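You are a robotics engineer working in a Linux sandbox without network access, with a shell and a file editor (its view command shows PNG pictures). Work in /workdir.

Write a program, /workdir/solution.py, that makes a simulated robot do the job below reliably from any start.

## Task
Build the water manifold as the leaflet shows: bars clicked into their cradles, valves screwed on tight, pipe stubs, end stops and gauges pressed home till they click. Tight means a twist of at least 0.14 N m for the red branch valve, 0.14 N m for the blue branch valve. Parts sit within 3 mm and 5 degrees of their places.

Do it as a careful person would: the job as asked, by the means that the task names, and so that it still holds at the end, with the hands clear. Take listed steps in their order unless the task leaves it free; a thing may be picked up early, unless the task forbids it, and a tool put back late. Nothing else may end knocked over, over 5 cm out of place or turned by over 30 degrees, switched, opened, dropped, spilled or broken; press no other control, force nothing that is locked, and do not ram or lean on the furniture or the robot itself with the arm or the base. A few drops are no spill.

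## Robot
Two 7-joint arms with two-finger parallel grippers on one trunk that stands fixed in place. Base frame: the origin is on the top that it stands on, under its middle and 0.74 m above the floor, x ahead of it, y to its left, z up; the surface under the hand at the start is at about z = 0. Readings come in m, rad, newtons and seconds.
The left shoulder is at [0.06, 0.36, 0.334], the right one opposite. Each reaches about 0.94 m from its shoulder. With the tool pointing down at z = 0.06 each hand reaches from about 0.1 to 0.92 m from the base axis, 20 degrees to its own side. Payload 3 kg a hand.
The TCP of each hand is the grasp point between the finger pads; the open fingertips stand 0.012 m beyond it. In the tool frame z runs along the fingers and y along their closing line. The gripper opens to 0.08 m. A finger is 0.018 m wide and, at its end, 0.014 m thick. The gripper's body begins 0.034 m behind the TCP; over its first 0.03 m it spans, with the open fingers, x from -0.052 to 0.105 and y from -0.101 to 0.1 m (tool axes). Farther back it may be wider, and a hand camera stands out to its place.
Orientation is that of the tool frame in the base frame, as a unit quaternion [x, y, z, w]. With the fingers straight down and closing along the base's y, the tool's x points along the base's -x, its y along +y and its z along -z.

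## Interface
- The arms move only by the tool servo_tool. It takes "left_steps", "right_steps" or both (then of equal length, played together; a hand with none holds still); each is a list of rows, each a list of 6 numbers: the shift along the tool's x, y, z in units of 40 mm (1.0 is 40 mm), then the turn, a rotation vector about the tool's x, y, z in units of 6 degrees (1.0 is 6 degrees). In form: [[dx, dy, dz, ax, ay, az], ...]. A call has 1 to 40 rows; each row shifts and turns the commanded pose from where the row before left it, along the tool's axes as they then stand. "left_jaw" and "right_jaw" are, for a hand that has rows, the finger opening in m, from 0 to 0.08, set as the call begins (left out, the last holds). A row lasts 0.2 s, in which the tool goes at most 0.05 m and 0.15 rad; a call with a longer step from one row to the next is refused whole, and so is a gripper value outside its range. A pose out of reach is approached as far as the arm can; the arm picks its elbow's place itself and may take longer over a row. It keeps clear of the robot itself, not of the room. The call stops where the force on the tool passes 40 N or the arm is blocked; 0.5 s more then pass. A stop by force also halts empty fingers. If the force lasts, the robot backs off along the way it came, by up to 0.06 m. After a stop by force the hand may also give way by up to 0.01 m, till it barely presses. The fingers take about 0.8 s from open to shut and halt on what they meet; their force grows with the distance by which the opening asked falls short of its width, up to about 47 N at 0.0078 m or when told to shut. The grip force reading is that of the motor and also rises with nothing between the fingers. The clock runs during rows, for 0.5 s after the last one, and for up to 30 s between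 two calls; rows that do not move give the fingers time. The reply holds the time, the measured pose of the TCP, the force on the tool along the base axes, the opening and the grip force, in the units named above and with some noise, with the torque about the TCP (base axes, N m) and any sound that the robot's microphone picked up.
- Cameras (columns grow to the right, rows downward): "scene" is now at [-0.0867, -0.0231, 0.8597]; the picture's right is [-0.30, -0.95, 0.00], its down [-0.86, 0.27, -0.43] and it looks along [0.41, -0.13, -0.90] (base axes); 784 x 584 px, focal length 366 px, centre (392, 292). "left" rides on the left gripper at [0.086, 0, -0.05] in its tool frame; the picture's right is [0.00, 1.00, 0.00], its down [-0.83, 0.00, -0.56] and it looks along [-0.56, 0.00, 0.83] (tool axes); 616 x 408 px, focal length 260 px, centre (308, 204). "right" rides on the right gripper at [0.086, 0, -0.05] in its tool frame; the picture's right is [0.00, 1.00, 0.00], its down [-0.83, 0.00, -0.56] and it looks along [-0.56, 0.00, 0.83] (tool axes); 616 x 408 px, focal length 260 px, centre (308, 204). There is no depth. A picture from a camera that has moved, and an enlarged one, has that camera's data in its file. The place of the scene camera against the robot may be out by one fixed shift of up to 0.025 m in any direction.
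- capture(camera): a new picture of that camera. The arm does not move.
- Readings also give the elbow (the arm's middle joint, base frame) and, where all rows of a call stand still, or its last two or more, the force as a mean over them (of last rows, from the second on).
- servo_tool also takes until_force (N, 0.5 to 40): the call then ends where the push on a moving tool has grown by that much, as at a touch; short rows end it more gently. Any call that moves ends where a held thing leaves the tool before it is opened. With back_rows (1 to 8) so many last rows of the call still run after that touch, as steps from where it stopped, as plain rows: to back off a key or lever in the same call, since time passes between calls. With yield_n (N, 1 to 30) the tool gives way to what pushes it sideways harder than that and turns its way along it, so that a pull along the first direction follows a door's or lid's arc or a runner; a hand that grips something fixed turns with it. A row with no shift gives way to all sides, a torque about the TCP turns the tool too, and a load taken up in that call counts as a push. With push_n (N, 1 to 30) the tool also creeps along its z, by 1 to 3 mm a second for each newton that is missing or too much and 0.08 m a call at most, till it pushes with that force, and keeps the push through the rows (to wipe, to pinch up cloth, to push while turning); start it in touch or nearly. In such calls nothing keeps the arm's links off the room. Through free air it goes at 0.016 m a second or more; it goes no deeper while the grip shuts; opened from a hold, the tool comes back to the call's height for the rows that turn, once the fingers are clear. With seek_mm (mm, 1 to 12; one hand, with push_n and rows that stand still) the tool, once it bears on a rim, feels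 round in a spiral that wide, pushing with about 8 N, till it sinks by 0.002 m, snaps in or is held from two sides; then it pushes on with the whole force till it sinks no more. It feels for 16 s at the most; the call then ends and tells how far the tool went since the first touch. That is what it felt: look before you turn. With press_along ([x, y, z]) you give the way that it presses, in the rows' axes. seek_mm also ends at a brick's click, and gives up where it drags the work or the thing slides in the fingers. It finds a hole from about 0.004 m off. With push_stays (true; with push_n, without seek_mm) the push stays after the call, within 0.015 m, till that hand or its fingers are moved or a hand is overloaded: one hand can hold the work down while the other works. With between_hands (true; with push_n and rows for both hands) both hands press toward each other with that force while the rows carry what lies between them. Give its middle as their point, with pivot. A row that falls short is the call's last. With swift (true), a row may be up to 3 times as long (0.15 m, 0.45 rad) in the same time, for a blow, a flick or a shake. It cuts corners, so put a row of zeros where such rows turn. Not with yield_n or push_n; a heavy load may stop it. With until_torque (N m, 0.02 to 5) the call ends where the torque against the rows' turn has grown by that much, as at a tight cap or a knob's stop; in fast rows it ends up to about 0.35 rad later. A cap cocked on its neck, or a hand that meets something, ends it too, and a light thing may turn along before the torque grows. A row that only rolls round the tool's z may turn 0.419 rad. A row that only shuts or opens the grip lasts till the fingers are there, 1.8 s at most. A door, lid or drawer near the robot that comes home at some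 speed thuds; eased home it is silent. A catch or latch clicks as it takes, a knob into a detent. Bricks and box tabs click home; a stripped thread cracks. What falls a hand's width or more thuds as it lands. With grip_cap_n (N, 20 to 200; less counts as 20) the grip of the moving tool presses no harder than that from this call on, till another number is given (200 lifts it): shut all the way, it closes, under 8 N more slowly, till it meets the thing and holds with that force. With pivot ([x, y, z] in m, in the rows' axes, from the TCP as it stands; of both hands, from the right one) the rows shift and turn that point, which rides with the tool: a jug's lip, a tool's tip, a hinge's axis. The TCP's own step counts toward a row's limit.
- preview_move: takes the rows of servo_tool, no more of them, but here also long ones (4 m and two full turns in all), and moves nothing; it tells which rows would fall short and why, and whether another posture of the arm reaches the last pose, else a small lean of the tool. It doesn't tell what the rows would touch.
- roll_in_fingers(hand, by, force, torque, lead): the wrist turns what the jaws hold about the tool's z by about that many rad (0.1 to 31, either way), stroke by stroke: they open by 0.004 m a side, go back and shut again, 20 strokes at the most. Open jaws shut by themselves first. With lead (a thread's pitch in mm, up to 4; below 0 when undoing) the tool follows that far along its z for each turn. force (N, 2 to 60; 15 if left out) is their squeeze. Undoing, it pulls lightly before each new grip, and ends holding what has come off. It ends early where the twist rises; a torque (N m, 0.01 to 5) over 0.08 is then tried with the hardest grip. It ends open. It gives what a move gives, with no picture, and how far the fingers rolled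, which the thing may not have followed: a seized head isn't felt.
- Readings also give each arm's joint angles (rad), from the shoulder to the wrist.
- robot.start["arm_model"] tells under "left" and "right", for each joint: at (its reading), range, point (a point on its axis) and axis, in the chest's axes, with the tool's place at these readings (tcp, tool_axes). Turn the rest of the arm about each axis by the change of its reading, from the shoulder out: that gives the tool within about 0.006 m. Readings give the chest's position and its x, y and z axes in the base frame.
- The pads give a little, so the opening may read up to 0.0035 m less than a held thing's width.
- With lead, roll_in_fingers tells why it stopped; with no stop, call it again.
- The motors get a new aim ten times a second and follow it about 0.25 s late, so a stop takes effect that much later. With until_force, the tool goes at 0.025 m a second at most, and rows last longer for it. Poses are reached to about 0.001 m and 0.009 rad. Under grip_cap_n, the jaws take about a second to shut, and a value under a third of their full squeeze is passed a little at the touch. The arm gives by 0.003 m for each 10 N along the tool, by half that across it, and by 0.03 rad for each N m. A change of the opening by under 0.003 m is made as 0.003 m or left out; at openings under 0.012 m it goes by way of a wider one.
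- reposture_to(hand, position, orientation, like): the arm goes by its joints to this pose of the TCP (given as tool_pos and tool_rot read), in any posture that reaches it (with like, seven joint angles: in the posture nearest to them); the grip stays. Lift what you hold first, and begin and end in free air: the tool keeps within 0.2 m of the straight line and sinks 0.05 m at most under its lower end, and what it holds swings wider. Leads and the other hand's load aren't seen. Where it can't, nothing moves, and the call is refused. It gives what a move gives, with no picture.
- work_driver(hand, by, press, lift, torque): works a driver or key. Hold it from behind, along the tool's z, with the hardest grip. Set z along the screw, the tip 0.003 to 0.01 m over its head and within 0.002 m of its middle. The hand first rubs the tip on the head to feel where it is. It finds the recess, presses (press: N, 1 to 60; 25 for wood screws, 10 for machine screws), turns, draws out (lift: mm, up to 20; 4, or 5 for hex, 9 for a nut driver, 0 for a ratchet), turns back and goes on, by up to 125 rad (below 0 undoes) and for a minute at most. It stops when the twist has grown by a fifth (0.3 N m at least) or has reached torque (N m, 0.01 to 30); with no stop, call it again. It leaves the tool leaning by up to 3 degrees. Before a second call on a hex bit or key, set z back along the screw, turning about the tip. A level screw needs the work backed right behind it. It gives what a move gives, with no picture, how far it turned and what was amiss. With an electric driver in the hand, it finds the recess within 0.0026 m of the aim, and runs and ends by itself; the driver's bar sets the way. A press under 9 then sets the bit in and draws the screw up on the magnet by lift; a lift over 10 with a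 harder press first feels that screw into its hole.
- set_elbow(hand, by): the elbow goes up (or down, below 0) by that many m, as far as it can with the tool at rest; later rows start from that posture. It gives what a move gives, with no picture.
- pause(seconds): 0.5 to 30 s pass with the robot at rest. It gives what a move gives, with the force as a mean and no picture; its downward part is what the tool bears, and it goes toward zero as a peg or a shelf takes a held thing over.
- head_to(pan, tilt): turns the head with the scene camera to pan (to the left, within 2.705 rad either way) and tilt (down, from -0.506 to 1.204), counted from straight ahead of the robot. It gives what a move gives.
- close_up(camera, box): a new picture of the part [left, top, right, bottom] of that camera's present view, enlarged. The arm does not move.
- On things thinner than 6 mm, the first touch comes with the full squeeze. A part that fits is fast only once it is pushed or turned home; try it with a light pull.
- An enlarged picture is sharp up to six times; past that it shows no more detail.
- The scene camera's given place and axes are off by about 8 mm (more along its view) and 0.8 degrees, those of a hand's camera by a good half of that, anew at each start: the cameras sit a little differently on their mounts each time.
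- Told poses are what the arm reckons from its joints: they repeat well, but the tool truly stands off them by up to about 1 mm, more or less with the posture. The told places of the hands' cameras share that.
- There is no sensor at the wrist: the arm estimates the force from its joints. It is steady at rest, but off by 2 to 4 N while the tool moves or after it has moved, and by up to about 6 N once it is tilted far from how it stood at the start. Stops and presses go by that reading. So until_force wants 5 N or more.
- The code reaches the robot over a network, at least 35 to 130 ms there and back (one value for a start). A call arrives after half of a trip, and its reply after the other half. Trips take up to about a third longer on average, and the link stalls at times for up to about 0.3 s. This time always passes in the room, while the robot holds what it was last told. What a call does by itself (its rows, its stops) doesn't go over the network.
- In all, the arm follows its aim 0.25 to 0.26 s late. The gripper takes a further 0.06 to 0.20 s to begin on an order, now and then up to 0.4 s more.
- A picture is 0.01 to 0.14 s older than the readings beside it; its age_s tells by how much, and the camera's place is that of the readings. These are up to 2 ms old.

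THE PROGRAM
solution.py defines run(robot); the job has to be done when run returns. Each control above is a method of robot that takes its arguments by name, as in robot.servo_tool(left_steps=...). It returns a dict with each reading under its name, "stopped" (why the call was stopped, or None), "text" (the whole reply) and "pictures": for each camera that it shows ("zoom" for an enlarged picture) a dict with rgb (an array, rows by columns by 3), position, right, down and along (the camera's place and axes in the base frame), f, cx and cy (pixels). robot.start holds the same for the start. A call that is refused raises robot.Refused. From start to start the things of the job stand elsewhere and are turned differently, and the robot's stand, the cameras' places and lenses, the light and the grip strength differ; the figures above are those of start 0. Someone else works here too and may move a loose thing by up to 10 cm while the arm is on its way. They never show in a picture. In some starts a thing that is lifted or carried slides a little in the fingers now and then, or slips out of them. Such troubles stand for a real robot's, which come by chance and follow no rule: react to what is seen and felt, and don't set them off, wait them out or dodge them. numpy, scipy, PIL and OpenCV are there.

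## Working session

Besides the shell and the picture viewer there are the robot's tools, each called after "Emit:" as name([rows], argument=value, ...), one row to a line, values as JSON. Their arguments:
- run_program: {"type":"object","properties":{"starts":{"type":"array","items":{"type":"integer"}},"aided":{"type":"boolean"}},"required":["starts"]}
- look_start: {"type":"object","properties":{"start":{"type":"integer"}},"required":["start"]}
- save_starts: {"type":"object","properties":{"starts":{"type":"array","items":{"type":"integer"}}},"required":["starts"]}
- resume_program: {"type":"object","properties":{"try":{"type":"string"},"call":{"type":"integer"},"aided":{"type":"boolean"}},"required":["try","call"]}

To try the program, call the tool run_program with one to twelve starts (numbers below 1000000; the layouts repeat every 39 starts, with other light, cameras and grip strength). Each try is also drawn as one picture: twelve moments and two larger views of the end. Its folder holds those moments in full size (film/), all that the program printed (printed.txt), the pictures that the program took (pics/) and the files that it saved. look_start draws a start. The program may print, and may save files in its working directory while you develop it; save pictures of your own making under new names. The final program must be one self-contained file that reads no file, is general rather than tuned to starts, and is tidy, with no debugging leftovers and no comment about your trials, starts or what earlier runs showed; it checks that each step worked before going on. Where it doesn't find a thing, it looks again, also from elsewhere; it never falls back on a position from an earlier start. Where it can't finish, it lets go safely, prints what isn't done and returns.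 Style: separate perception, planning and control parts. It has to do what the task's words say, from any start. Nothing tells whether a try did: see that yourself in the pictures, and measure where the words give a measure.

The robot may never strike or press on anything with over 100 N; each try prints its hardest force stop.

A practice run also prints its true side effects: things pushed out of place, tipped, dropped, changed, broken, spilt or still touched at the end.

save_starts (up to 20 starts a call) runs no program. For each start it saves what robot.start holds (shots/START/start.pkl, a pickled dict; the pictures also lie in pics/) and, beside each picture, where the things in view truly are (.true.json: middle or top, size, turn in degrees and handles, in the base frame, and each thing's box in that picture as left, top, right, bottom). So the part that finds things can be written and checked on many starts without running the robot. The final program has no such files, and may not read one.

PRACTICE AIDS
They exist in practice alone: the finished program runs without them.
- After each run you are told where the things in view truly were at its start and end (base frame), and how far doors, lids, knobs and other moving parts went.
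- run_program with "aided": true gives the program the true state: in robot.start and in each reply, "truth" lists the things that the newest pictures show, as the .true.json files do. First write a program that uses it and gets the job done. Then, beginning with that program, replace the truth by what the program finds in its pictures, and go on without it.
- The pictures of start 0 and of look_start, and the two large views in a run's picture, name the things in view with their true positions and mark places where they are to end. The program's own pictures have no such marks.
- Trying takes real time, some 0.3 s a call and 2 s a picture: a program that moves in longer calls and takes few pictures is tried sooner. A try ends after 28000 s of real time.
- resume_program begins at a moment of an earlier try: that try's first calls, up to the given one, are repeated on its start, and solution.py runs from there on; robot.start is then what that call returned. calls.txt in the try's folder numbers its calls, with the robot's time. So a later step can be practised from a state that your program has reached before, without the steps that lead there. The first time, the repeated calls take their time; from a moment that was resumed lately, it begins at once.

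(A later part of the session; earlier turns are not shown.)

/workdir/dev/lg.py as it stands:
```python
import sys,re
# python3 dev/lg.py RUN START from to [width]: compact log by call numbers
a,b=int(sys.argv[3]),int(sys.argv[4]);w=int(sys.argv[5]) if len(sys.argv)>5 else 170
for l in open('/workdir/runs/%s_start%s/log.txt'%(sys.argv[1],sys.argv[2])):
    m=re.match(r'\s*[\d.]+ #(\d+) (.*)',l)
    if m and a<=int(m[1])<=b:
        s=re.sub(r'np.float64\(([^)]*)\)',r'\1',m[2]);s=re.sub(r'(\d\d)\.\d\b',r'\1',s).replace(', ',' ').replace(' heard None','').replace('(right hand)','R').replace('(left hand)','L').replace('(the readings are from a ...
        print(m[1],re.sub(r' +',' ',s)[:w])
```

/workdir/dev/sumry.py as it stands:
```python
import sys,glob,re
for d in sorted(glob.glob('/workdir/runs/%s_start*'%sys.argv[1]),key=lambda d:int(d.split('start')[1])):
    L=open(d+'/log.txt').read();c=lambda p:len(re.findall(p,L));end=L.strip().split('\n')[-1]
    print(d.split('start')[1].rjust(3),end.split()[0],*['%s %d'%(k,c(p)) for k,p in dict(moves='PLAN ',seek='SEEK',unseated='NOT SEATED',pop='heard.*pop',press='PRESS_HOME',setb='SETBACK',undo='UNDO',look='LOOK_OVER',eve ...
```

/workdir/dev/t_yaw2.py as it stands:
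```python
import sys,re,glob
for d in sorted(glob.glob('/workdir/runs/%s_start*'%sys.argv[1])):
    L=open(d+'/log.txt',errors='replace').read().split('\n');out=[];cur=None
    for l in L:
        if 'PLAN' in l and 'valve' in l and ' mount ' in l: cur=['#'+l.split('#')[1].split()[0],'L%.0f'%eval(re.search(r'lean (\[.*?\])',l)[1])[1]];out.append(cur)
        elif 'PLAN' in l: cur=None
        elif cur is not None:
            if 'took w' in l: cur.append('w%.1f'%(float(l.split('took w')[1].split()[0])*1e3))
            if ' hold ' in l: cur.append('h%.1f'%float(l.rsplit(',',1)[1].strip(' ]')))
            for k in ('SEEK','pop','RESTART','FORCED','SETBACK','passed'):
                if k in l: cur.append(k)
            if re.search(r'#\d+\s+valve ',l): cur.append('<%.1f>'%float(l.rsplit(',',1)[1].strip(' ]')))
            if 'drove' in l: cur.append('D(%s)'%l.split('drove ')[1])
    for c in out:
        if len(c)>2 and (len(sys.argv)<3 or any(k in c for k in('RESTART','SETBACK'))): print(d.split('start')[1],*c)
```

Emit:
run_program(starts=[48,53,55,58,64,65,70,72,73,74,77,78])

```text
start 48: the program ran to its end; ended at 3234 s after 2368 calls; force stops 0; side effects: none; picture: runs/045_start48/film.png
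truly, at the start (base frame, m): hot manifold bar middle [0.157, -0.035, 0.02], turned -105.0 degrees; red branch valve middle [0.327, -0.078, 0.014], turned -9.0 degrees; long red pipe stub middle [0.397, 0.15, 0.055], turned -91.0 degrees; pressure gauge middle [0.476, -0.256, 0.02], turned 21.0 degrees; red branch valve middle [0.288, 0.1, 0.014], turned -113.0 degrees; short red pipe stub middle [0.396, 0.09, 0.04], turned -91.0 degrees; end stop middle [0.434, -0.054, 0.013], turned -118.0 degrees; red branch valve middle [0.337, 0.275, 0.014], turned -54.0 degrees; short red pipe stub middle [0.396, 0.03, 0.04], turned -91.0 degrees; end stop middle [0.522, 0.008, 0.013], turned -106.0 degrees; blue branch valve middle [0.36, -0.425, 0.014], turned 87.0 degrees; short blue pipe stub middle [0.349, -0.514, 0.04], turned -105.0 degrees; end stop middle [0.426, -0.5, 0.013], turned -60.0 degrees; blue branch valve middle [0.534, -0.637, 0.014], turned -80.0 degrees; short blue pipe stub middle [0.333, -0.572, 0.04], turned -105.0 degrees; end stop middle [0.537, -0.522, 0.013], turned -52.0 degrees
truly, at the end (base frame, m): hot manifold bar middle [0.268, -0.25, 0.04], turned -90.0 degrees; red branch valve middle [0.264, -0.25, 0.077], turned -91.0 degrees; long red pipe stub middle [0.268, -0.17, 0.136], turned -137.0 degrees; pressure gauge middle [0.362, -0.33, 0.186], turned -9.0 degrees; red branch valve middle [0.264, -0.33, 0.077], turned -91.0 degrees; short red pipe stub middle [0.268, -0.25, 0.121], turned -102.0 degrees; end stop middle [0.362, -0.25, 0.149], turned -163.0 degrees; red branch valve middle [0.264, -0.17, 0.077], turned -87.0 degrees; short red pipe stub middle [0.268, -0.33, 0.121], turned 120.0 degrees; end stop middle [0.362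, -0.17, 0.149], turned -135.0 degrees; cold manifold bar middle [0.362, -0.25, 0.04], turned -90.0 degrees; blue branch valve middle [0.358, -0.33, 0.077], turned -90.0 degrees; short blue pipe stub middle [0.362, -0.25, 0.121], turned -32.0 degrees; end stop middle [0.268, -0.33, 0.149], turned 150.0 degrees; blue branch valve middle [0.358, -0.25, 0.077], turned -90.0 degrees; short blue pipe stub middle [0.362, -0.17, 0.121], turned -45.0 degrees
The manifold is built.

start 53: the program ran to its end; ended at 2937 s after 2210 calls; force stops 0; side effects: none; picture: runs/045_start53/film.png
truly, at the start (base frame, m): hot manifold bar middle [0.169, 0.142, 0.02], turned -59.0 degrees; red branch valve middle [0.481, -0.13, 0.014], turned -162.0 degrees; long red pipe stub middle [0.414, 0.223, 0.055], turned -103.0 degrees; pressure gauge middle [0.208, -0.021, 0.02], turned -160.0 degrees; red branch valve middle [0.309, 0.108, 0.029], turned -102.0 degrees; short red pipe stub middle [0.401, 0.164, 0.04], turned -103.0 degrees; end stop middle [0.482, 0.154, 0.013], turned -96.0 degrees; red branch valve middle [0.438, 0.33, 0.014], turned -178.0 degrees; short red pipe stub middle [0.387, 0.106, 0.04], turned -103.0 degrees; end stop middle [0.58, 0.231, 0.013], turned -75.0 degrees; blue branch valve middle [0.497, -0.314, 0.014], turned -93.0 degrees; short blue pipe stub middle [0.355, -0.37, 0.04], turned -80.0 degrees; end stop middle [0.443, -0.272, 0.013], turned -95.0 degrees; blue branch valve middle [0.278, -0.61, 0.014], turned -84.0 degrees; short blue pipe stub middle [0.365, -0.429, 0.04], turned -80.0 degrees; end stop middle [0.57, -0.498, 0.013], turned -84.0 degrees
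truly, at the end (base frame, m): hot manifold bar middle [0.268, -0.15, 0.04], turned -90.0 degrees; red branch valve middle [0.264, -0.07, 0.077], turned -89.0 degrees; long red pipe stub middle [0.268, -0.07, 0.136], turned -136.0 degrees; pressure gauge middle [0.362, -0.23, 0.187], turned -175.0 degrees; red branch valve middle [0.264, -0.23, 0.077], turned -90.0 degrees; end stop middle [0.362, -0.07, 0.149], turned -111.0 degrees; red branch valve middle [0.264, -0.15, 0.077], turned -92.0 degrees; short red pipe stub middle [0.268, -0.23, 0.121], turned -165.0 degrees; end stop middle [0.268, -0.15, 0.149], turned -105.0 degrees; cold manifold bar middle [0.362, -0.15, 0.04], turned -90.0 degrees; blue branch valve middle [0.358, -0.23, 0.077], turned -90.0 degrees; short blue pipe stub middle [0.362, -0.15, 0.121], turned -99.0 degrees; end stop middle [0.362, -0.15, 0.149], turned -79.0 degrees; blue branch valve middle [0.358, -0.15, 0.077], turned -90.0 degrees; short blue pipe stub middle [0.362, -0.07, 0.121], turned 95.0 degrees; end stop middle [0.268, -0.23, 0.149], turned -69.0 degrees
The manifold is built.

start 55: the program ran to its end; ended at 3221 s after 2390 calls; force stops 0; side effects: none; picture: runs/045_start55/film.png
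truly, at the start (base frame, m): hot manifold bar middle [0.15, 0.078, 0.02], turned -94.0 degrees; red branch valve middle [0.039, -0.149, 0.014], turned 104.0 degrees; long red pipe stub middle [0.335, 0.124, 0.055], turned -88.0 degrees; pressure gauge middle [0.439, 0.032, 0.02], turned 17.0 degrees; red branch valve middle [0.272, 0.064, 0.029], turned -73.0 degrees; short red pipe stub middle [0.338, 0.064, 0.04], turned -88.0 degrees; end stop middle [0.523, 0.081, 0.013], turned -93.0 degrees; red branch valve middle [0.231, 0.272, 0.014], turned 38.0 degrees; short red pipe stub middle [0.34, 0.004, 0.04], turned -88.0 degrees; end stop middle [0.466, 0.107, 0.013], turned -60.0 degrees; blue branch valve middle [0.106, -0.21, 0.014], turned -88.0 degrees; end stop middle [0.396, -0.344, 0.013], turned -97.0 degrees; blue branch valve middle [0.307, -0.669, 0.014], turned 126.0 degrees; end stop middle [0.352, -0.591, 0.013], turned 84.0 degrees; blue branch valve middle [0.531, -0.684, 0.014], turned 116.0 degrees; long blue pipe stub middle [0.253, -0.533, 0.055], turned -93.0 degrees
truly, at the end (base frame, m): hot manifold bar middle [0.218, -0.2, 0.04], turned -90.0 degrees; red branch valve middle [0.214, -0.12, 0.077], turned -91.0 degrees; long red pipe stub middle [0.218, -0.12, 0.136], turned -60.0 degrees; pressure gauge middle [0.312, -0.28, 0.186], turned -74.0 degrees; red branch valve middle [0.214, -0.28, 0.077], turned -90.0 degrees; short red pipe stub middle [0.218, -0.2, 0.121], turned -132.0 degrees; end stop middle [0.218, -0.2, 0.149], turned 162.0 degrees; red branch valve middle [0.214, -0.2, 0.077], turned -89.0 degrees; end stop middle [0.312, -0.12, 0.149], turned -76.0 degrees; cold manifold bar middle [0.312, -0.2, 0.04],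 turned -90.0 degrees; blue branch valve middle [0.308, -0.2, 0.077], turned -90.0 degrees; short blue pipe stub middle [0.312, -0.2, 0.121], turned -12.0 degrees; end stop middle [0.312, -0.2, 0.149], turned 98.0 degrees; blue branch valve middle [0.308, -0.12, 0.077], turned -90.0 degrees; short blue pipe stub middle [0.312, -0.12, 0.121], turned -147.0 degrees; end stop middle [0.218, -0.28, 0.149], turned 143.0 degrees
The manifold is built.

start 58: the program ran to its end; ended at 3161 s after 2301 calls; force stops 1, the hardest at 40 N; side effects: none; picture: runs/045_start58/film.png
truly, at the start (base frame, m): hot manifold bar middle [0.235, 0.367, 0.02], turned -92.0 degrees; red branch valve middle [0.074, 0.142, 0.014], turned 142.0 degrees; long red pipe stub middle [0.396, 0.423, 0.055], turned -83.0 degrees; pressure gauge middle [0.468, 0.155, 0.02], turned 41.0 degrees; red branch valve middle [0.334, 0.314, 0.029], turned -84.0 degrees; short red pipe stub middle [0.403, 0.363, 0.04], turned -83.0 degrees; end stop middle [0.438, 0.234, 0.013], turned -106.0 degrees; red branch valve middle [0.618, 0.411, 0.014], turned 104.0 degrees; short red pipe stub middle [0.41, 0.303, 0.04], turned -83.0 degrees; end stop middle [0.543, 0.416, 0.013], turned -53.0 degrees; cold manifold bar middle [0.217, -0.24, 0.014], turned -14.0 degrees; blue branch valve middle [0.46, -0.016, 0.014], turned 53.0 degrees; short blue pipe stub middle [0.397, -0.189, 0.04], turned -85.0 degrees; end stop middle [0.472, -0.12, 0.013], turned -106.0 degrees; blue branch valve middle [0.517, -0.462, 0.014], turned -171.0 degrees; short blue pipe stub middle [0.403, -0.249, 0.04], turned -85.0 degrees
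truly, at the end (base frame, m): hot manifold bar middle [0.268, 0.05, 0.04], turned -90.0 degrees; red branch valve middle [0.264, 0.13, 0.077], turned -90.0 degrees; long red pipe stub middle [0.268, 0.13, 0.136], turned 11.0 degrees; pressure gauge middle [0.362, -0.03, 0.186], turned 26.0 degrees; red branch valve middle [0.264, -0.03, 0.077], turned -90.0 degrees; end stop middle [0.362, 0.05, 0.149], turned 104.0 degrees; red branch valve middle [0.264, 0.05, 0.077], turned -89.0 degrees; short red pipe stub middle [0.268, -0.03, 0.121], turned -85.0 degrees; end stop middle [0.268, 0.05, 0.149], turned -97.0 degrees; cold manifold bar middle [0.362, 0.05, 0.04], turned 90.0 degrees; blue branch valve middle [0.358, -0.03, 0.077], turned -90.0 degrees; short blue pipe stub middle [0.362, 0.05, 0.121], turned -103.0 degrees; end stop middle [0.362, 0.13, 0.149], turned 180.0 degrees; blue branch valve middle [0.358, 0.13, 0.077], turned -90.0 degrees; short blue pipe stub middle [0.362, 0.13, 0.121], turned 11.0 degrees; end stop middle [0.268, -0.03, 0.149], turned -30.0 degrees
The manifold is built.

start 64: the program ran to its end; ended at 2911 s after 2188 calls; force stops 1, the hardest at 40 N; side effects: none; picture: runs/045_start64/film.png
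truly, at the start (base frame, m): hot manifold bar middle [0.12, 0.015, 0.02], turned -100.0 degrees; red branch valve middle [0.498, -0.041, 0.014], turned 76.0 degrees; long red pipe stub middle [0.419, 0.156, 0.055], turned -103.0 degrees; pressure gauge middle [0.285, -0.018, 0.02], turned 96.0 degrees; red branch valve middle [0.315, 0.062, 0.029], turned -65.0 degrees; short red pipe stub middle [0.405, 0.097, 0.04], turned -103.0 degrees; end stop middle [0.565, 0.063, 0.013], turned -106.0 degrees; red branch valve middle [0.298, 0.196, 0.014], turned -41.0 degrees; short red pipe stub middle [0.391, 0.039, 0.04], turned -103.0 degrees; end stop middle [0.512, 0.026, 0.013], turned -86.0 degrees; blue branch valve middle [0.479, -0.314, 0.014], turned -17.0 degrees; short blue pipe stub middle [0.414, -0.525, 0.04], turned -89.0 degrees; end stop middle [0.492, -0.532, 0.013], turned -66.0 degrees; blue branch valve middle [0.298, -0.63, 0.014], turned 132.0 degrees; short blue pipe stub middle [0.415, -0.585, 0.04], turned -89.0 degrees; end stop middle [0.554, -0.562, 0.013], turned -79.0 degrees
truly, at the end (base frame, m): hot manifold bar middle [0.268, -0.25, 0.04], turned -90.0 degrees; red branch valve middle [0.264, -0.25, 0.077], turned -90.0 degrees; long red pipe stub middle [0.268, -0.17, 0.136], turned -152.0 degrees; pressure gauge middle [0.362, -0.33, 0.187], turned 96.0 degrees; red branch valve middle [0.264, -0.33, 0.077], turned -90.0 degrees; short red pipe stub middle [0.268, -0.25, 0.121], turned -149.0 degrees; end stop middle [0.268, -0.25, 0.149], turned 134.0 degrees; red branch valve middle [0.264, -0.17, 0.077], turned -90.0 degrees; short red pipe stub middle [0.268, -0.33, 0.121], turned 133.0 degrees; end stop middle [0.362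, -0.17, 0.149], turned -116.0 degrees; cold manifold bar middle [0.362, -0.25, 0.04], turned -90.0 degrees; blue branch valve middle [0.358, -0.17, 0.077], turned -90.0 degrees; short blue pipe stub middle [0.362, -0.25, 0.121], turned -73.0 degrees; end stop middle [0.362, -0.25, 0.149], turned -97.0 degrees; blue branch valve middle [0.358, -0.33, 0.077], turned -90.0 degrees; short blue pipe stub middle [0.362, -0.17, 0.121], turned 29.0 degrees
The manifold is built.

start 65: the program ran to its end; ended at 3202 s after 2309 calls; force stops 0; side effects: none; picture: runs/045_start65/film.png
truly, at the start (base frame, m): hot manifold bar middle [0.085, 0.047, 0.02], turned -86.0 degrees; red branch valve middle [0.306, -0.027, 0.014], turned -14.0 degrees; long red pipe stub middle [0.301, 0.202, 0.055], turned -115.0 degrees; pressure gauge middle [0.407, -0.086, 0.02], turned 1.0 degrees; red branch valve middle [0.208, -0.014, 0.029], turned -80.0 degrees; short red pipe stub middle [0.275, 0.148, 0.04], turned -115.0 degrees; end stop middle [0.366, 0.043, 0.013], turned -107.0 degrees; red branch valve middle [0.537, 0.151, 0.014], turned 40.0 degrees; short red pipe stub middle [0.25, 0.094, 0.04], turned -115.0 degrees; end stop middle [0.453, 0.103, 0.013], turned -129.0 degrees; cold manifold bar middle [0.143, -0.5, 0.014], turned 28.0 degrees; blue branch valve middle [0.418, -0.221, 0.014], turned -67.0 degrees; short blue pipe stub middle [0.331, -0.467, 0.04], turned -101.0 degrees; end stop middle [0.32, -0.394, 0.013], turned -118.0 degrees; blue branch valve middle [0.345, -0.668, 0.014], turned -169.0 degrees; short blue pipe stub middle [0.32, -0.525, 0.04], turned -101.0 degrees
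truly, at the end (base frame, m): hot manifold bar middle [0.218, -0.2, 0.04], turned -90.0 degrees; red branch valve middle [0.214, -0.12, 0.077], turned -91.0 degrees; long red pipe stub middle [0.218, -0.12, 0.136], turned -59.0 degrees; pressure gauge middle [0.312, -0.28, 0.187], turned -12.0 degrees; red branch valve middle [0.214, -0.28, 0.077], turned -89.0 degrees; short red pipe stub middle [0.218, -0.2, 0.121], turned -138.0 degrees; end stop middle [0.218, -0.2, 0.149], turned 148.0 degrees; red branch valve middle [0.214, -0.2, 0.077], turned -90.0 degrees; short red pipe stub middle [0.218, -0.28, 0.121], turned -25.0 degrees; end stop middle [0.312, -0.12, 0.149], turned -145.0 degrees; cold manifold bar middle [0.312, -0.2, 0.04], turned -90.0 degrees; blue branch valve middle [0.308, -0.28, 0.077], turned -90.0 degrees; short blue pipe stub middle [0.312, -0.2, 0.121], turned -110.0 degrees; end stop middle [0.312, -0.2, 0.149], turned 47.0 degrees; blue branch valve middle [0.308, -0.12, 0.077], turned -90.0 degrees; short blue pipe stub middle [0.312, -0.12, 0.121], turned -170.0 degrees
The manifold is built.

start 70: the program ran to its end; ended at 3454 s after 2449 calls; force stops 0; side effects: none; picture: runs/045_start70/film.png
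truly, at the start (base frame, m): hot manifold bar middle [0.093, 0.031, 0.02], turned -96.0 degrees; red branch valve middle [0.207, 0.007, 0.014], turned -19.0 degrees; long red pipe stub middle [0.343, 0.162, 0.055], turned -79.0 degrees; pressure gauge middle [0.409, -0.175, 0.02], turned 122.0 degrees; red branch valve middle [0.252, 0.084, 0.029], turned -100.0 degrees; short red pipe stub middle [0.355, 0.103, 0.04], turned -79.0 degrees; end stop middle [0.553, -0.005, 0.013], turned -98.0 degrees; red branch valve middle [0.344, 0.257, 0.014], turned -14.0 degrees; short red pipe stub middle [0.366, 0.044, 0.04], turned -79.0 degrees; end stop middle [0.484, 0.083, 0.013], turned -120.0 degrees; blue branch valve middle [0.405, -0.352, 0.014], turned 73.0 degrees; short blue pipe stub middle [0.337, -0.452, 0.04], turned -90.0 degrees; end stop middle [0.42, -0.428, 0.013], turned -117.0 degrees; blue branch valve middle [0.391, -0.652, 0.014], turned -98.0 degrees; short blue pipe stub middle [0.337, -0.512, 0.04], turned -90.0 degrees; end stop middle [0.402, -0.563, 0.013], turned -123.0 degrees
truly, at the end (base frame, m): hot manifold bar middle [0.218, -0.2, 0.04], turned -90.0 degrees; red branch valve middle [0.214, -0.2, 0.077], turned -90.0 degrees; long red pipe stub middle [0.218, -0.12, 0.136], turned -39.0 degrees; pressure gauge middle [0.312, -0.28, 0.187], turned 168.0 degrees; red branch valve middle [0.214, -0.12, 0.077], turned -90.0 degrees; short red pipe stub middle [0.218, -0.2, 0.121], turned -85.0 degrees; end stop middle [0.218, -0.2, 0.149], turned -143.0 degrees; red branch valve middle [0.214, -0.28, 0.077], turned -90.0 degrees; short red pipe stub middle [0.218, -0.28, 0.121], turned -59.0 degrees; end stop middle [0.312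, -0.12, 0.149], turned -135.0 degrees; cold manifold bar middle [0.312, -0.2, 0.04], turned -90.0 degrees; blue branch valve middle [0.308, -0.12, 0.077], turned -90.0 degrees; short blue pipe stub middle [0.312, -0.2, 0.121], turned -45.0 degrees; end stop middle [0.312, -0.2, 0.149], turned -73.0 degrees; blue branch valve middle [0.308, -0.28, 0.077], turned -89.0 degrees; short blue pipe stub middle [0.312, -0.12, 0.121], turned 30.0 degrees
The manifold is built.

start 72: the program ran to its end; ended at 3136 s after 2357 calls; force stops 1, the hardest at 40 N; side effects: none; picture: runs/045_start72/film.png
truly, at the start (base frame, m): hot manifold bar middle [0.198, 0.145, 0.02], turned -90.0 degrees; red branch valve middle [0.077, -0.08, 0.014], turned 97.0 degrees; long red pipe stub middle [0.28, 0.278, 0.055], turned -68.0 degrees; pressure gauge middle [0.487, -0.081, 0.02], turned 10.0 degrees; red branch valve middle [0.283, 0.085, 0.014], turned -19.0 degrees; short red pipe stub middle [0.302, 0.223, 0.04], turned -68.0 degrees; end stop middle [0.534, 0.073, 0.013], turned -51.0 degrees; red branch valve middle [0.621, 0.24, 0.014], turned 136.0 degrees; short red pipe stub middle [0.324, 0.167, 0.04], turned -68.0 degrees; end stop middle [0.513, 0.136, 0.013], turned -76.0 degrees; blue branch valve middle [0.195, -0.261, 0.014], turned -127.0 degrees; short blue pipe stub middle [0.306, -0.396, 0.04], turned -88.0 degrees; end stop middle [0.375, -0.476, 0.013], turned -97.0 degrees; blue branch valve middle [0.317, -0.698, 0.014], turned -133.0 degrees; short blue pipe stub middle [0.308, -0.456, 0.04], turned -88.0 degrees; end stop middle [0.441, -0.514, 0.013], turned -54.0 degrees
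truly, at the end (base frame, m): hot manifold bar middle [0.268, -0.15, 0.04], turned 90.0 degrees; red branch valve middle [0.264, -0.07, 0.077], turned -90.0 degrees; long red pipe stub middle [0.268, -0.07, 0.136], turned 156.0 degrees; pressure gauge middle [0.362, -0.23, 0.186], turned 11.0 degrees; red branch valve middle [0.264, -0.23, 0.077], turned -89.0 degrees; short red pipe stub middle [0.268, -0.15, 0.121], turned -96.0 degrees; end stop middle [0.362, -0.15, 0.149], turned -37.0 degrees; red branch valve middle [0.264, -0.15, 0.077], turned -91.0 degrees; short red pipe stub middle [0.268, -0.23, 0.121], turned -155.0 degrees; end stop middle [0.362, -0.07, 0.149], turned -138.0 degrees; cold manifold bar middle [0.362, -0.15, 0.04], turned -90.0 degrees; blue branch valve middle [0.358, -0.15, 0.077], turned -89.0 degrees; short blue pipe stub middle [0.362, -0.15, 0.121], turned 15.0 degrees; end stop middle [0.268, -0.23, 0.149], turned -66.0 degrees; blue branch valve middle [0.358, -0.23, 0.077], turned -90.0 degrees; short blue pipe stub middle [0.362, -0.07, 0.121], turned -15.0 degrees
The manifold is built.

start 73: the program ran to its end; ended at 4340 s after 3311 calls; force stops 0; side effects: none; picture: runs/045_start73/film.png
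truly, at the start (base frame, m): red branch valve middle [0.47, 0.323, 0.014], turned -83.0 degrees; long red pipe stub middle [0.333, 0.673, 0.055], turned -114.0 degrees; pressure gauge middle [0.331, 0.421, 0.02], turned -5.0 degrees; red branch valve middle [0.285, 0.486, 0.029], turned -51.0 degrees; short red pipe stub middle [0.309, 0.619, 0.04], turned -114.0 degrees; end stop middle [0.516, 0.482, 0.013], turned -129.0 degrees; red branch valve middle [0.441, 0.737, 0.014], turned -130.0 degrees; short red pipe stub middle [0.284, 0.564, 0.04], turned -114.0 degrees; end stop middle [0.418, 0.614, 0.013], turned -117.0 degrees; cold manifold bar middle [0.115, 0.006, 0.014], turned 105.0 degrees; blue branch valve middle [0.475, 0.134, 0.014], turned -94.0 degrees; short blue pipe stub middle [0.293, -0.011, 0.04], turned -72.0 degrees; end stop middle [0.514, 0.003, 0.013], turned -67.0 degrees; blue branch valve middle [0.539, -0.083, 0.014], turned 93.0 degrees; short blue pipe stub middle [0.311, -0.068, 0.04], turned -72.0 degrees; end stop middle [0.395, 0.015, 0.013], turned -55.0 degrees
truly, at the end (base frame, m): hot manifold bar middle [0.268, 0.25, 0.04], turned -90.0 degrees; red branch valve middle [0.264, 0.17, 0.077], turned -90.0 degrees; long red pipe stub middle [0.334, 0.673, 0.055], turned -115.0 degrees; pressure gauge middle [0.362, 0.17, 0.187], turned -66.0 degrees; red branch valve middle [0.344, 0.75, 0.02], turned -34.0 degrees; short red pipe stub middle [0.268, 0.25, 0.121], turned 167.0 degrees; end stop middle [0.362, 0.33, 0.149], turned -100.0 degrees; red branch valve middle [0.264, 0.25, 0.077], turned -90.0 degrees; short red pipe stub middle [0.268, 0.17, 0.121], turned 146.0 degrees; end stop middle [0.268, 0.25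, 0.149], turned -134.0 degrees; cold manifold bar middle [0.362, 0.25, 0.04], turned -90.0 degrees; blue branch valve middle [0.358, 0.17, 0.077], turned -90.0 degrees; short blue pipe stub middle [0.362, 0.25, 0.121], turned -12.0 degrees; end stop middle [0.268, 0.17, 0.149], turned -52.0 degrees; blue branch valve middle [0.358, 0.25, 0.077], turned -90.0 degrees; short blue pipe stub middle [0.362, 0.33, 0.121], turned -88.0 degrees
Not done: red valve, red long stub, gauge

start 74: the program ran to its end; ended at 3201 s after 2376 calls; force stops 0; side effects: none; picture: runs/045_start74/film.png
truly, at the start (base frame, m): hot manifold bar middle [0.117, 0.053, 0.02], turned -90.0 degrees; red branch valve middle [0.461, -0.09, 0.014], turned 85.0 degrees; long red pipe stub middle [0.366, 0.089, 0.055], turned -81.0 degrees; pressure gauge middle [0.287, -0.08, 0.02], turned -75.0 degrees; red branch valve middle [0.284, 0.034, 0.029], turned -62.0 degrees; short red pipe stub middle [0.375, 0.029, 0.04], turned -81.0 degrees; end stop middle [0.461, 0.038, 0.013], turned -92.0 degrees; red branch valve middle [0.199, 0.116, 0.014], turned -91.0 degrees; short red pipe stub middle [0.385, -0.03, 0.04], turned -81.0 degrees; end stop middle [0.46, 0.197, 0.013], turned -115.0 degrees; blue branch valve middle [0.12, -0.222, 0.014], turned -117.0 degrees; short blue pipe stub middle [0.404, -0.463, 0.04], turned -94.0 degrees; end stop middle [0.472, -0.4, 0.013], turned -75.0 degrees; blue branch valve middle [0.278, -0.752, 0.014], turned -82.0 degrees; short blue pipe stub middle [0.4, -0.523, 0.04], turned -94.0 degrees; end stop middle [0.563, -0.474, 0.013], turned -99.0 degrees
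truly, at the end (base frame, m): hot manifold bar middle [0.268, -0.25, 0.04], turned -90.0 degrees; red branch valve middle [0.264, -0.17, 0.077], turned -89.0 degrees; long red pipe stub middle [0.268, -0.17, 0.136], turned -77.0 degrees; pressure gauge middle [0.362, -0.33, 0.186], turned -135.0 degrees; red branch valve middle [0.264, -0.33, 0.077], turned -90.0 degrees; short red pipe stub middle [0.268, -0.25, 0.121], turned -115.0 degrees; end stop middle [0.362, -0.17, 0.149], turned -119.0 degrees; red branch valve middle [0.264, -0.25, 0.077], turned -92.0 degrees; short red pipe stub middle [0.268, -0.33, 0.121], turned 156.0 degrees; end stop middle [0.268, -0.25, 0.149], turned 109.0 degrees; cold manifold bar middle [0.362, -0.25, 0.04], turned -90.0 degrees; blue branch valve middle [0.358, -0.17, 0.077], turned -91.0 degrees; short blue pipe stub middle [0.362, -0.25, 0.121], turned -55.0 degrees; end stop middle [0.362, -0.25, 0.149], turned -110.0 degrees; blue branch valve middle [0.358, -0.25, 0.077], turned -90.0 degrees; short blue pipe stub middle [0.362, -0.17, 0.121], turned 4.0 degrees
The manifold is built.

start 77: the program ran to its end; ended at 2935 s after 2178 calls; force stops 2, the hardest at 44 N; side effects: none; picture: runs/045_start77/film.png
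truly, at the start (base frame, m): hot manifold bar middle [0.177, 0.186, 0.02], turned -105.0 degrees; red branch valve middle [0.196, -0.069, 0.014], turned 110.0 degrees; long red pipe stub middle [0.387, 0.189, 0.055], turned -90.0 degrees; pressure gauge middle [0.473, 0.083, 0.02], turned -46.0 degrees; red branch valve middle [0.298, 0.152, 0.014], turned -150.0 degrees; short red pipe stub middle [0.388, 0.129, 0.04], turned -90.0 degrees; end stop middle [0.444, 0.183, 0.013], turned -117.0 degrees; red branch valve middle [0.319, 0.326, 0.014], turned 5.0 degrees; short red pipe stub middle [0.388, 0.069, 0.04], turned -90.0 degrees; end stop middle [0.388, 0.252, 0.013], turned -109.0 degrees; cold manifold bar middle [0.187, -0.551, 0.014], turned 59.0 degrees; blue branch valve middle [0.464, -0.283, 0.014], turned 142.0 degrees; short blue pipe stub middle [0.322, -0.363, 0.04], turned -69.0 degrees; end stop middle [0.47, -0.371, 0.013], turned -71.0 degrees; blue branch valve middle [0.33, -0.613, 0.014], turned -82.0 degrees; short blue pipe stub middle [0.343, -0.419, 0.04], turned -69.0 degrees
truly, at the end (base frame, m): hot manifold bar middle [0.268, -0.15, 0.04], turned 90.0 degrees; red branch valve middle [0.264, -0.23, 0.077], turned -89.0 degrees; long red pipe stub middle [0.268, -0.07, 0.136], turned -92.0 degrees; pressure gauge middle [0.362, -0.23, 0.186], turned -75.0 degrees; red branch valve middle [0.264, -0.15, 0.077], turned -88.0 degrees; end stop middle [0.362, -0.07, 0.149], turned -162.0 degrees; red branch valve middle [0.264, -0.07, 0.077], turned -88.0 degrees; short red pipe stub middle [0.268, -0.23, 0.121], turned -135.0 degrees; end stop middle [0.268, -0.15, 0.149], turned -110.0 degrees; cold manifold bar middle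 [0.362, -0.15, 0.04], turned -90.0 degrees; blue branch valve middle [0.358, -0.07, 0.077], turned -90.0 degrees; short blue pipe stub middle [0.362, -0.15, 0.121], turned -155.0 degrees; end stop middle [0.362, -0.15, 0.149], turned -12.0 degrees; blue branch valve middle [0.358, -0.15, 0.077], turned -90.0 degrees; short blue pipe stub middle [0.362, -0.07, 0.121], turned -14.0 degrees; end stop middle [0.268, -0.23, 0.149], turned -94.0 degrees
The manifold is built.

start 78: the program ran to its end; ended at 3007 s after 2161 calls; force stops 2, the hardest at 44 N; side effects: none; picture: runs/045_start78/film.png
truly, at the start (base frame, m): hot manifold bar middle [0.15, 0.171, 0.02], turned -107.0 degrees; red branch valve middle [0.371, 0.022, 0.014], turned -170.0 degrees; long red pipe stub middle [0.374, 0.219, 0.055], turned -76.0 degrees; pressure gauge middle [0.522, -0.159, 0.02], turned -81.0 degrees; red branch valve middle [0.259, 0.068, 0.029], turned -90.0 degrees; short red pipe stub middle [0.388, 0.16, 0.04], turned -76.0 degrees; end stop middle [0.476, 0.183, 0.013], turned -71.0 degrees; red branch valve middle [0.334, 0.294, 0.014], turned -5.0 degrees; short red pipe stub middle [0.402, 0.102, 0.04], turned -76.0 degrees; end stop middle [0.592, 0.208, 0.013], turned -99.0 degrees; cold manifold bar middle [0.302, -0.477, 0.02], turned -72.0 degrees; blue branch valve middle [0.143, -0.232, 0.014], turned -10.0 degrees; short blue pipe stub middle [0.423, -0.42, 0.04], turned -92.0 degrees; end stop middle [0.498, -0.392, 0.013], turned -95.0 degrees; blue branch valve middle [0.587, -0.538, 0.014], turned 129.0 degrees; short blue pipe stub middle [0.422, -0.48, 0.04], turned -92.0 degrees
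truly, at the end (base frame, m): hot manifold bar middle [0.268, -0.15, 0.04], turned 90.0 degrees; red branch valve middle [0.264, -0.15, 0.077], turned -91.0 degrees; long red pipe stub middle [0.268, -0.07, 0.136], turned -59.0 degrees; pressure gauge middle [0.362, -0.23, 0.187], turned -112.0 degrees; red branch valve middle [0.264, -0.23, 0.077], turned -91.0 degrees; end stop middle [0.362, -0.07, 0.149], turned -86.0 degrees; red branch valve middle [0.264, -0.07, 0.077], turned -91.0 degrees; short red pipe stub middle [0.268, -0.23, 0.121], turned -134.0 degrees; end stop middle [0.268, -0.15, 0.149], turned -144.0 degrees; cold manifold bar middle [0.362, -0.15, 0.04], turned 90.0 degrees; blue branch valve middle [0.358, -0.07, 0.077], turned -91.0 degrees; short blue pipe stub middle [0.362, -0.15, 0.121], turned -27.0 degrees; end stop middle [0.268, -0.23, 0.149], turned -95.0 degrees; blue branch valve middle [0.358, -0.23, 0.077], turned -90.0 degrees; short blue pipe stub middle [0.362, -0.07, 0.121], turned -28.0 degrees; end stop middle [0.362, -0.15, 0.149], turned 6.0 degrees
The manifold is built.
```

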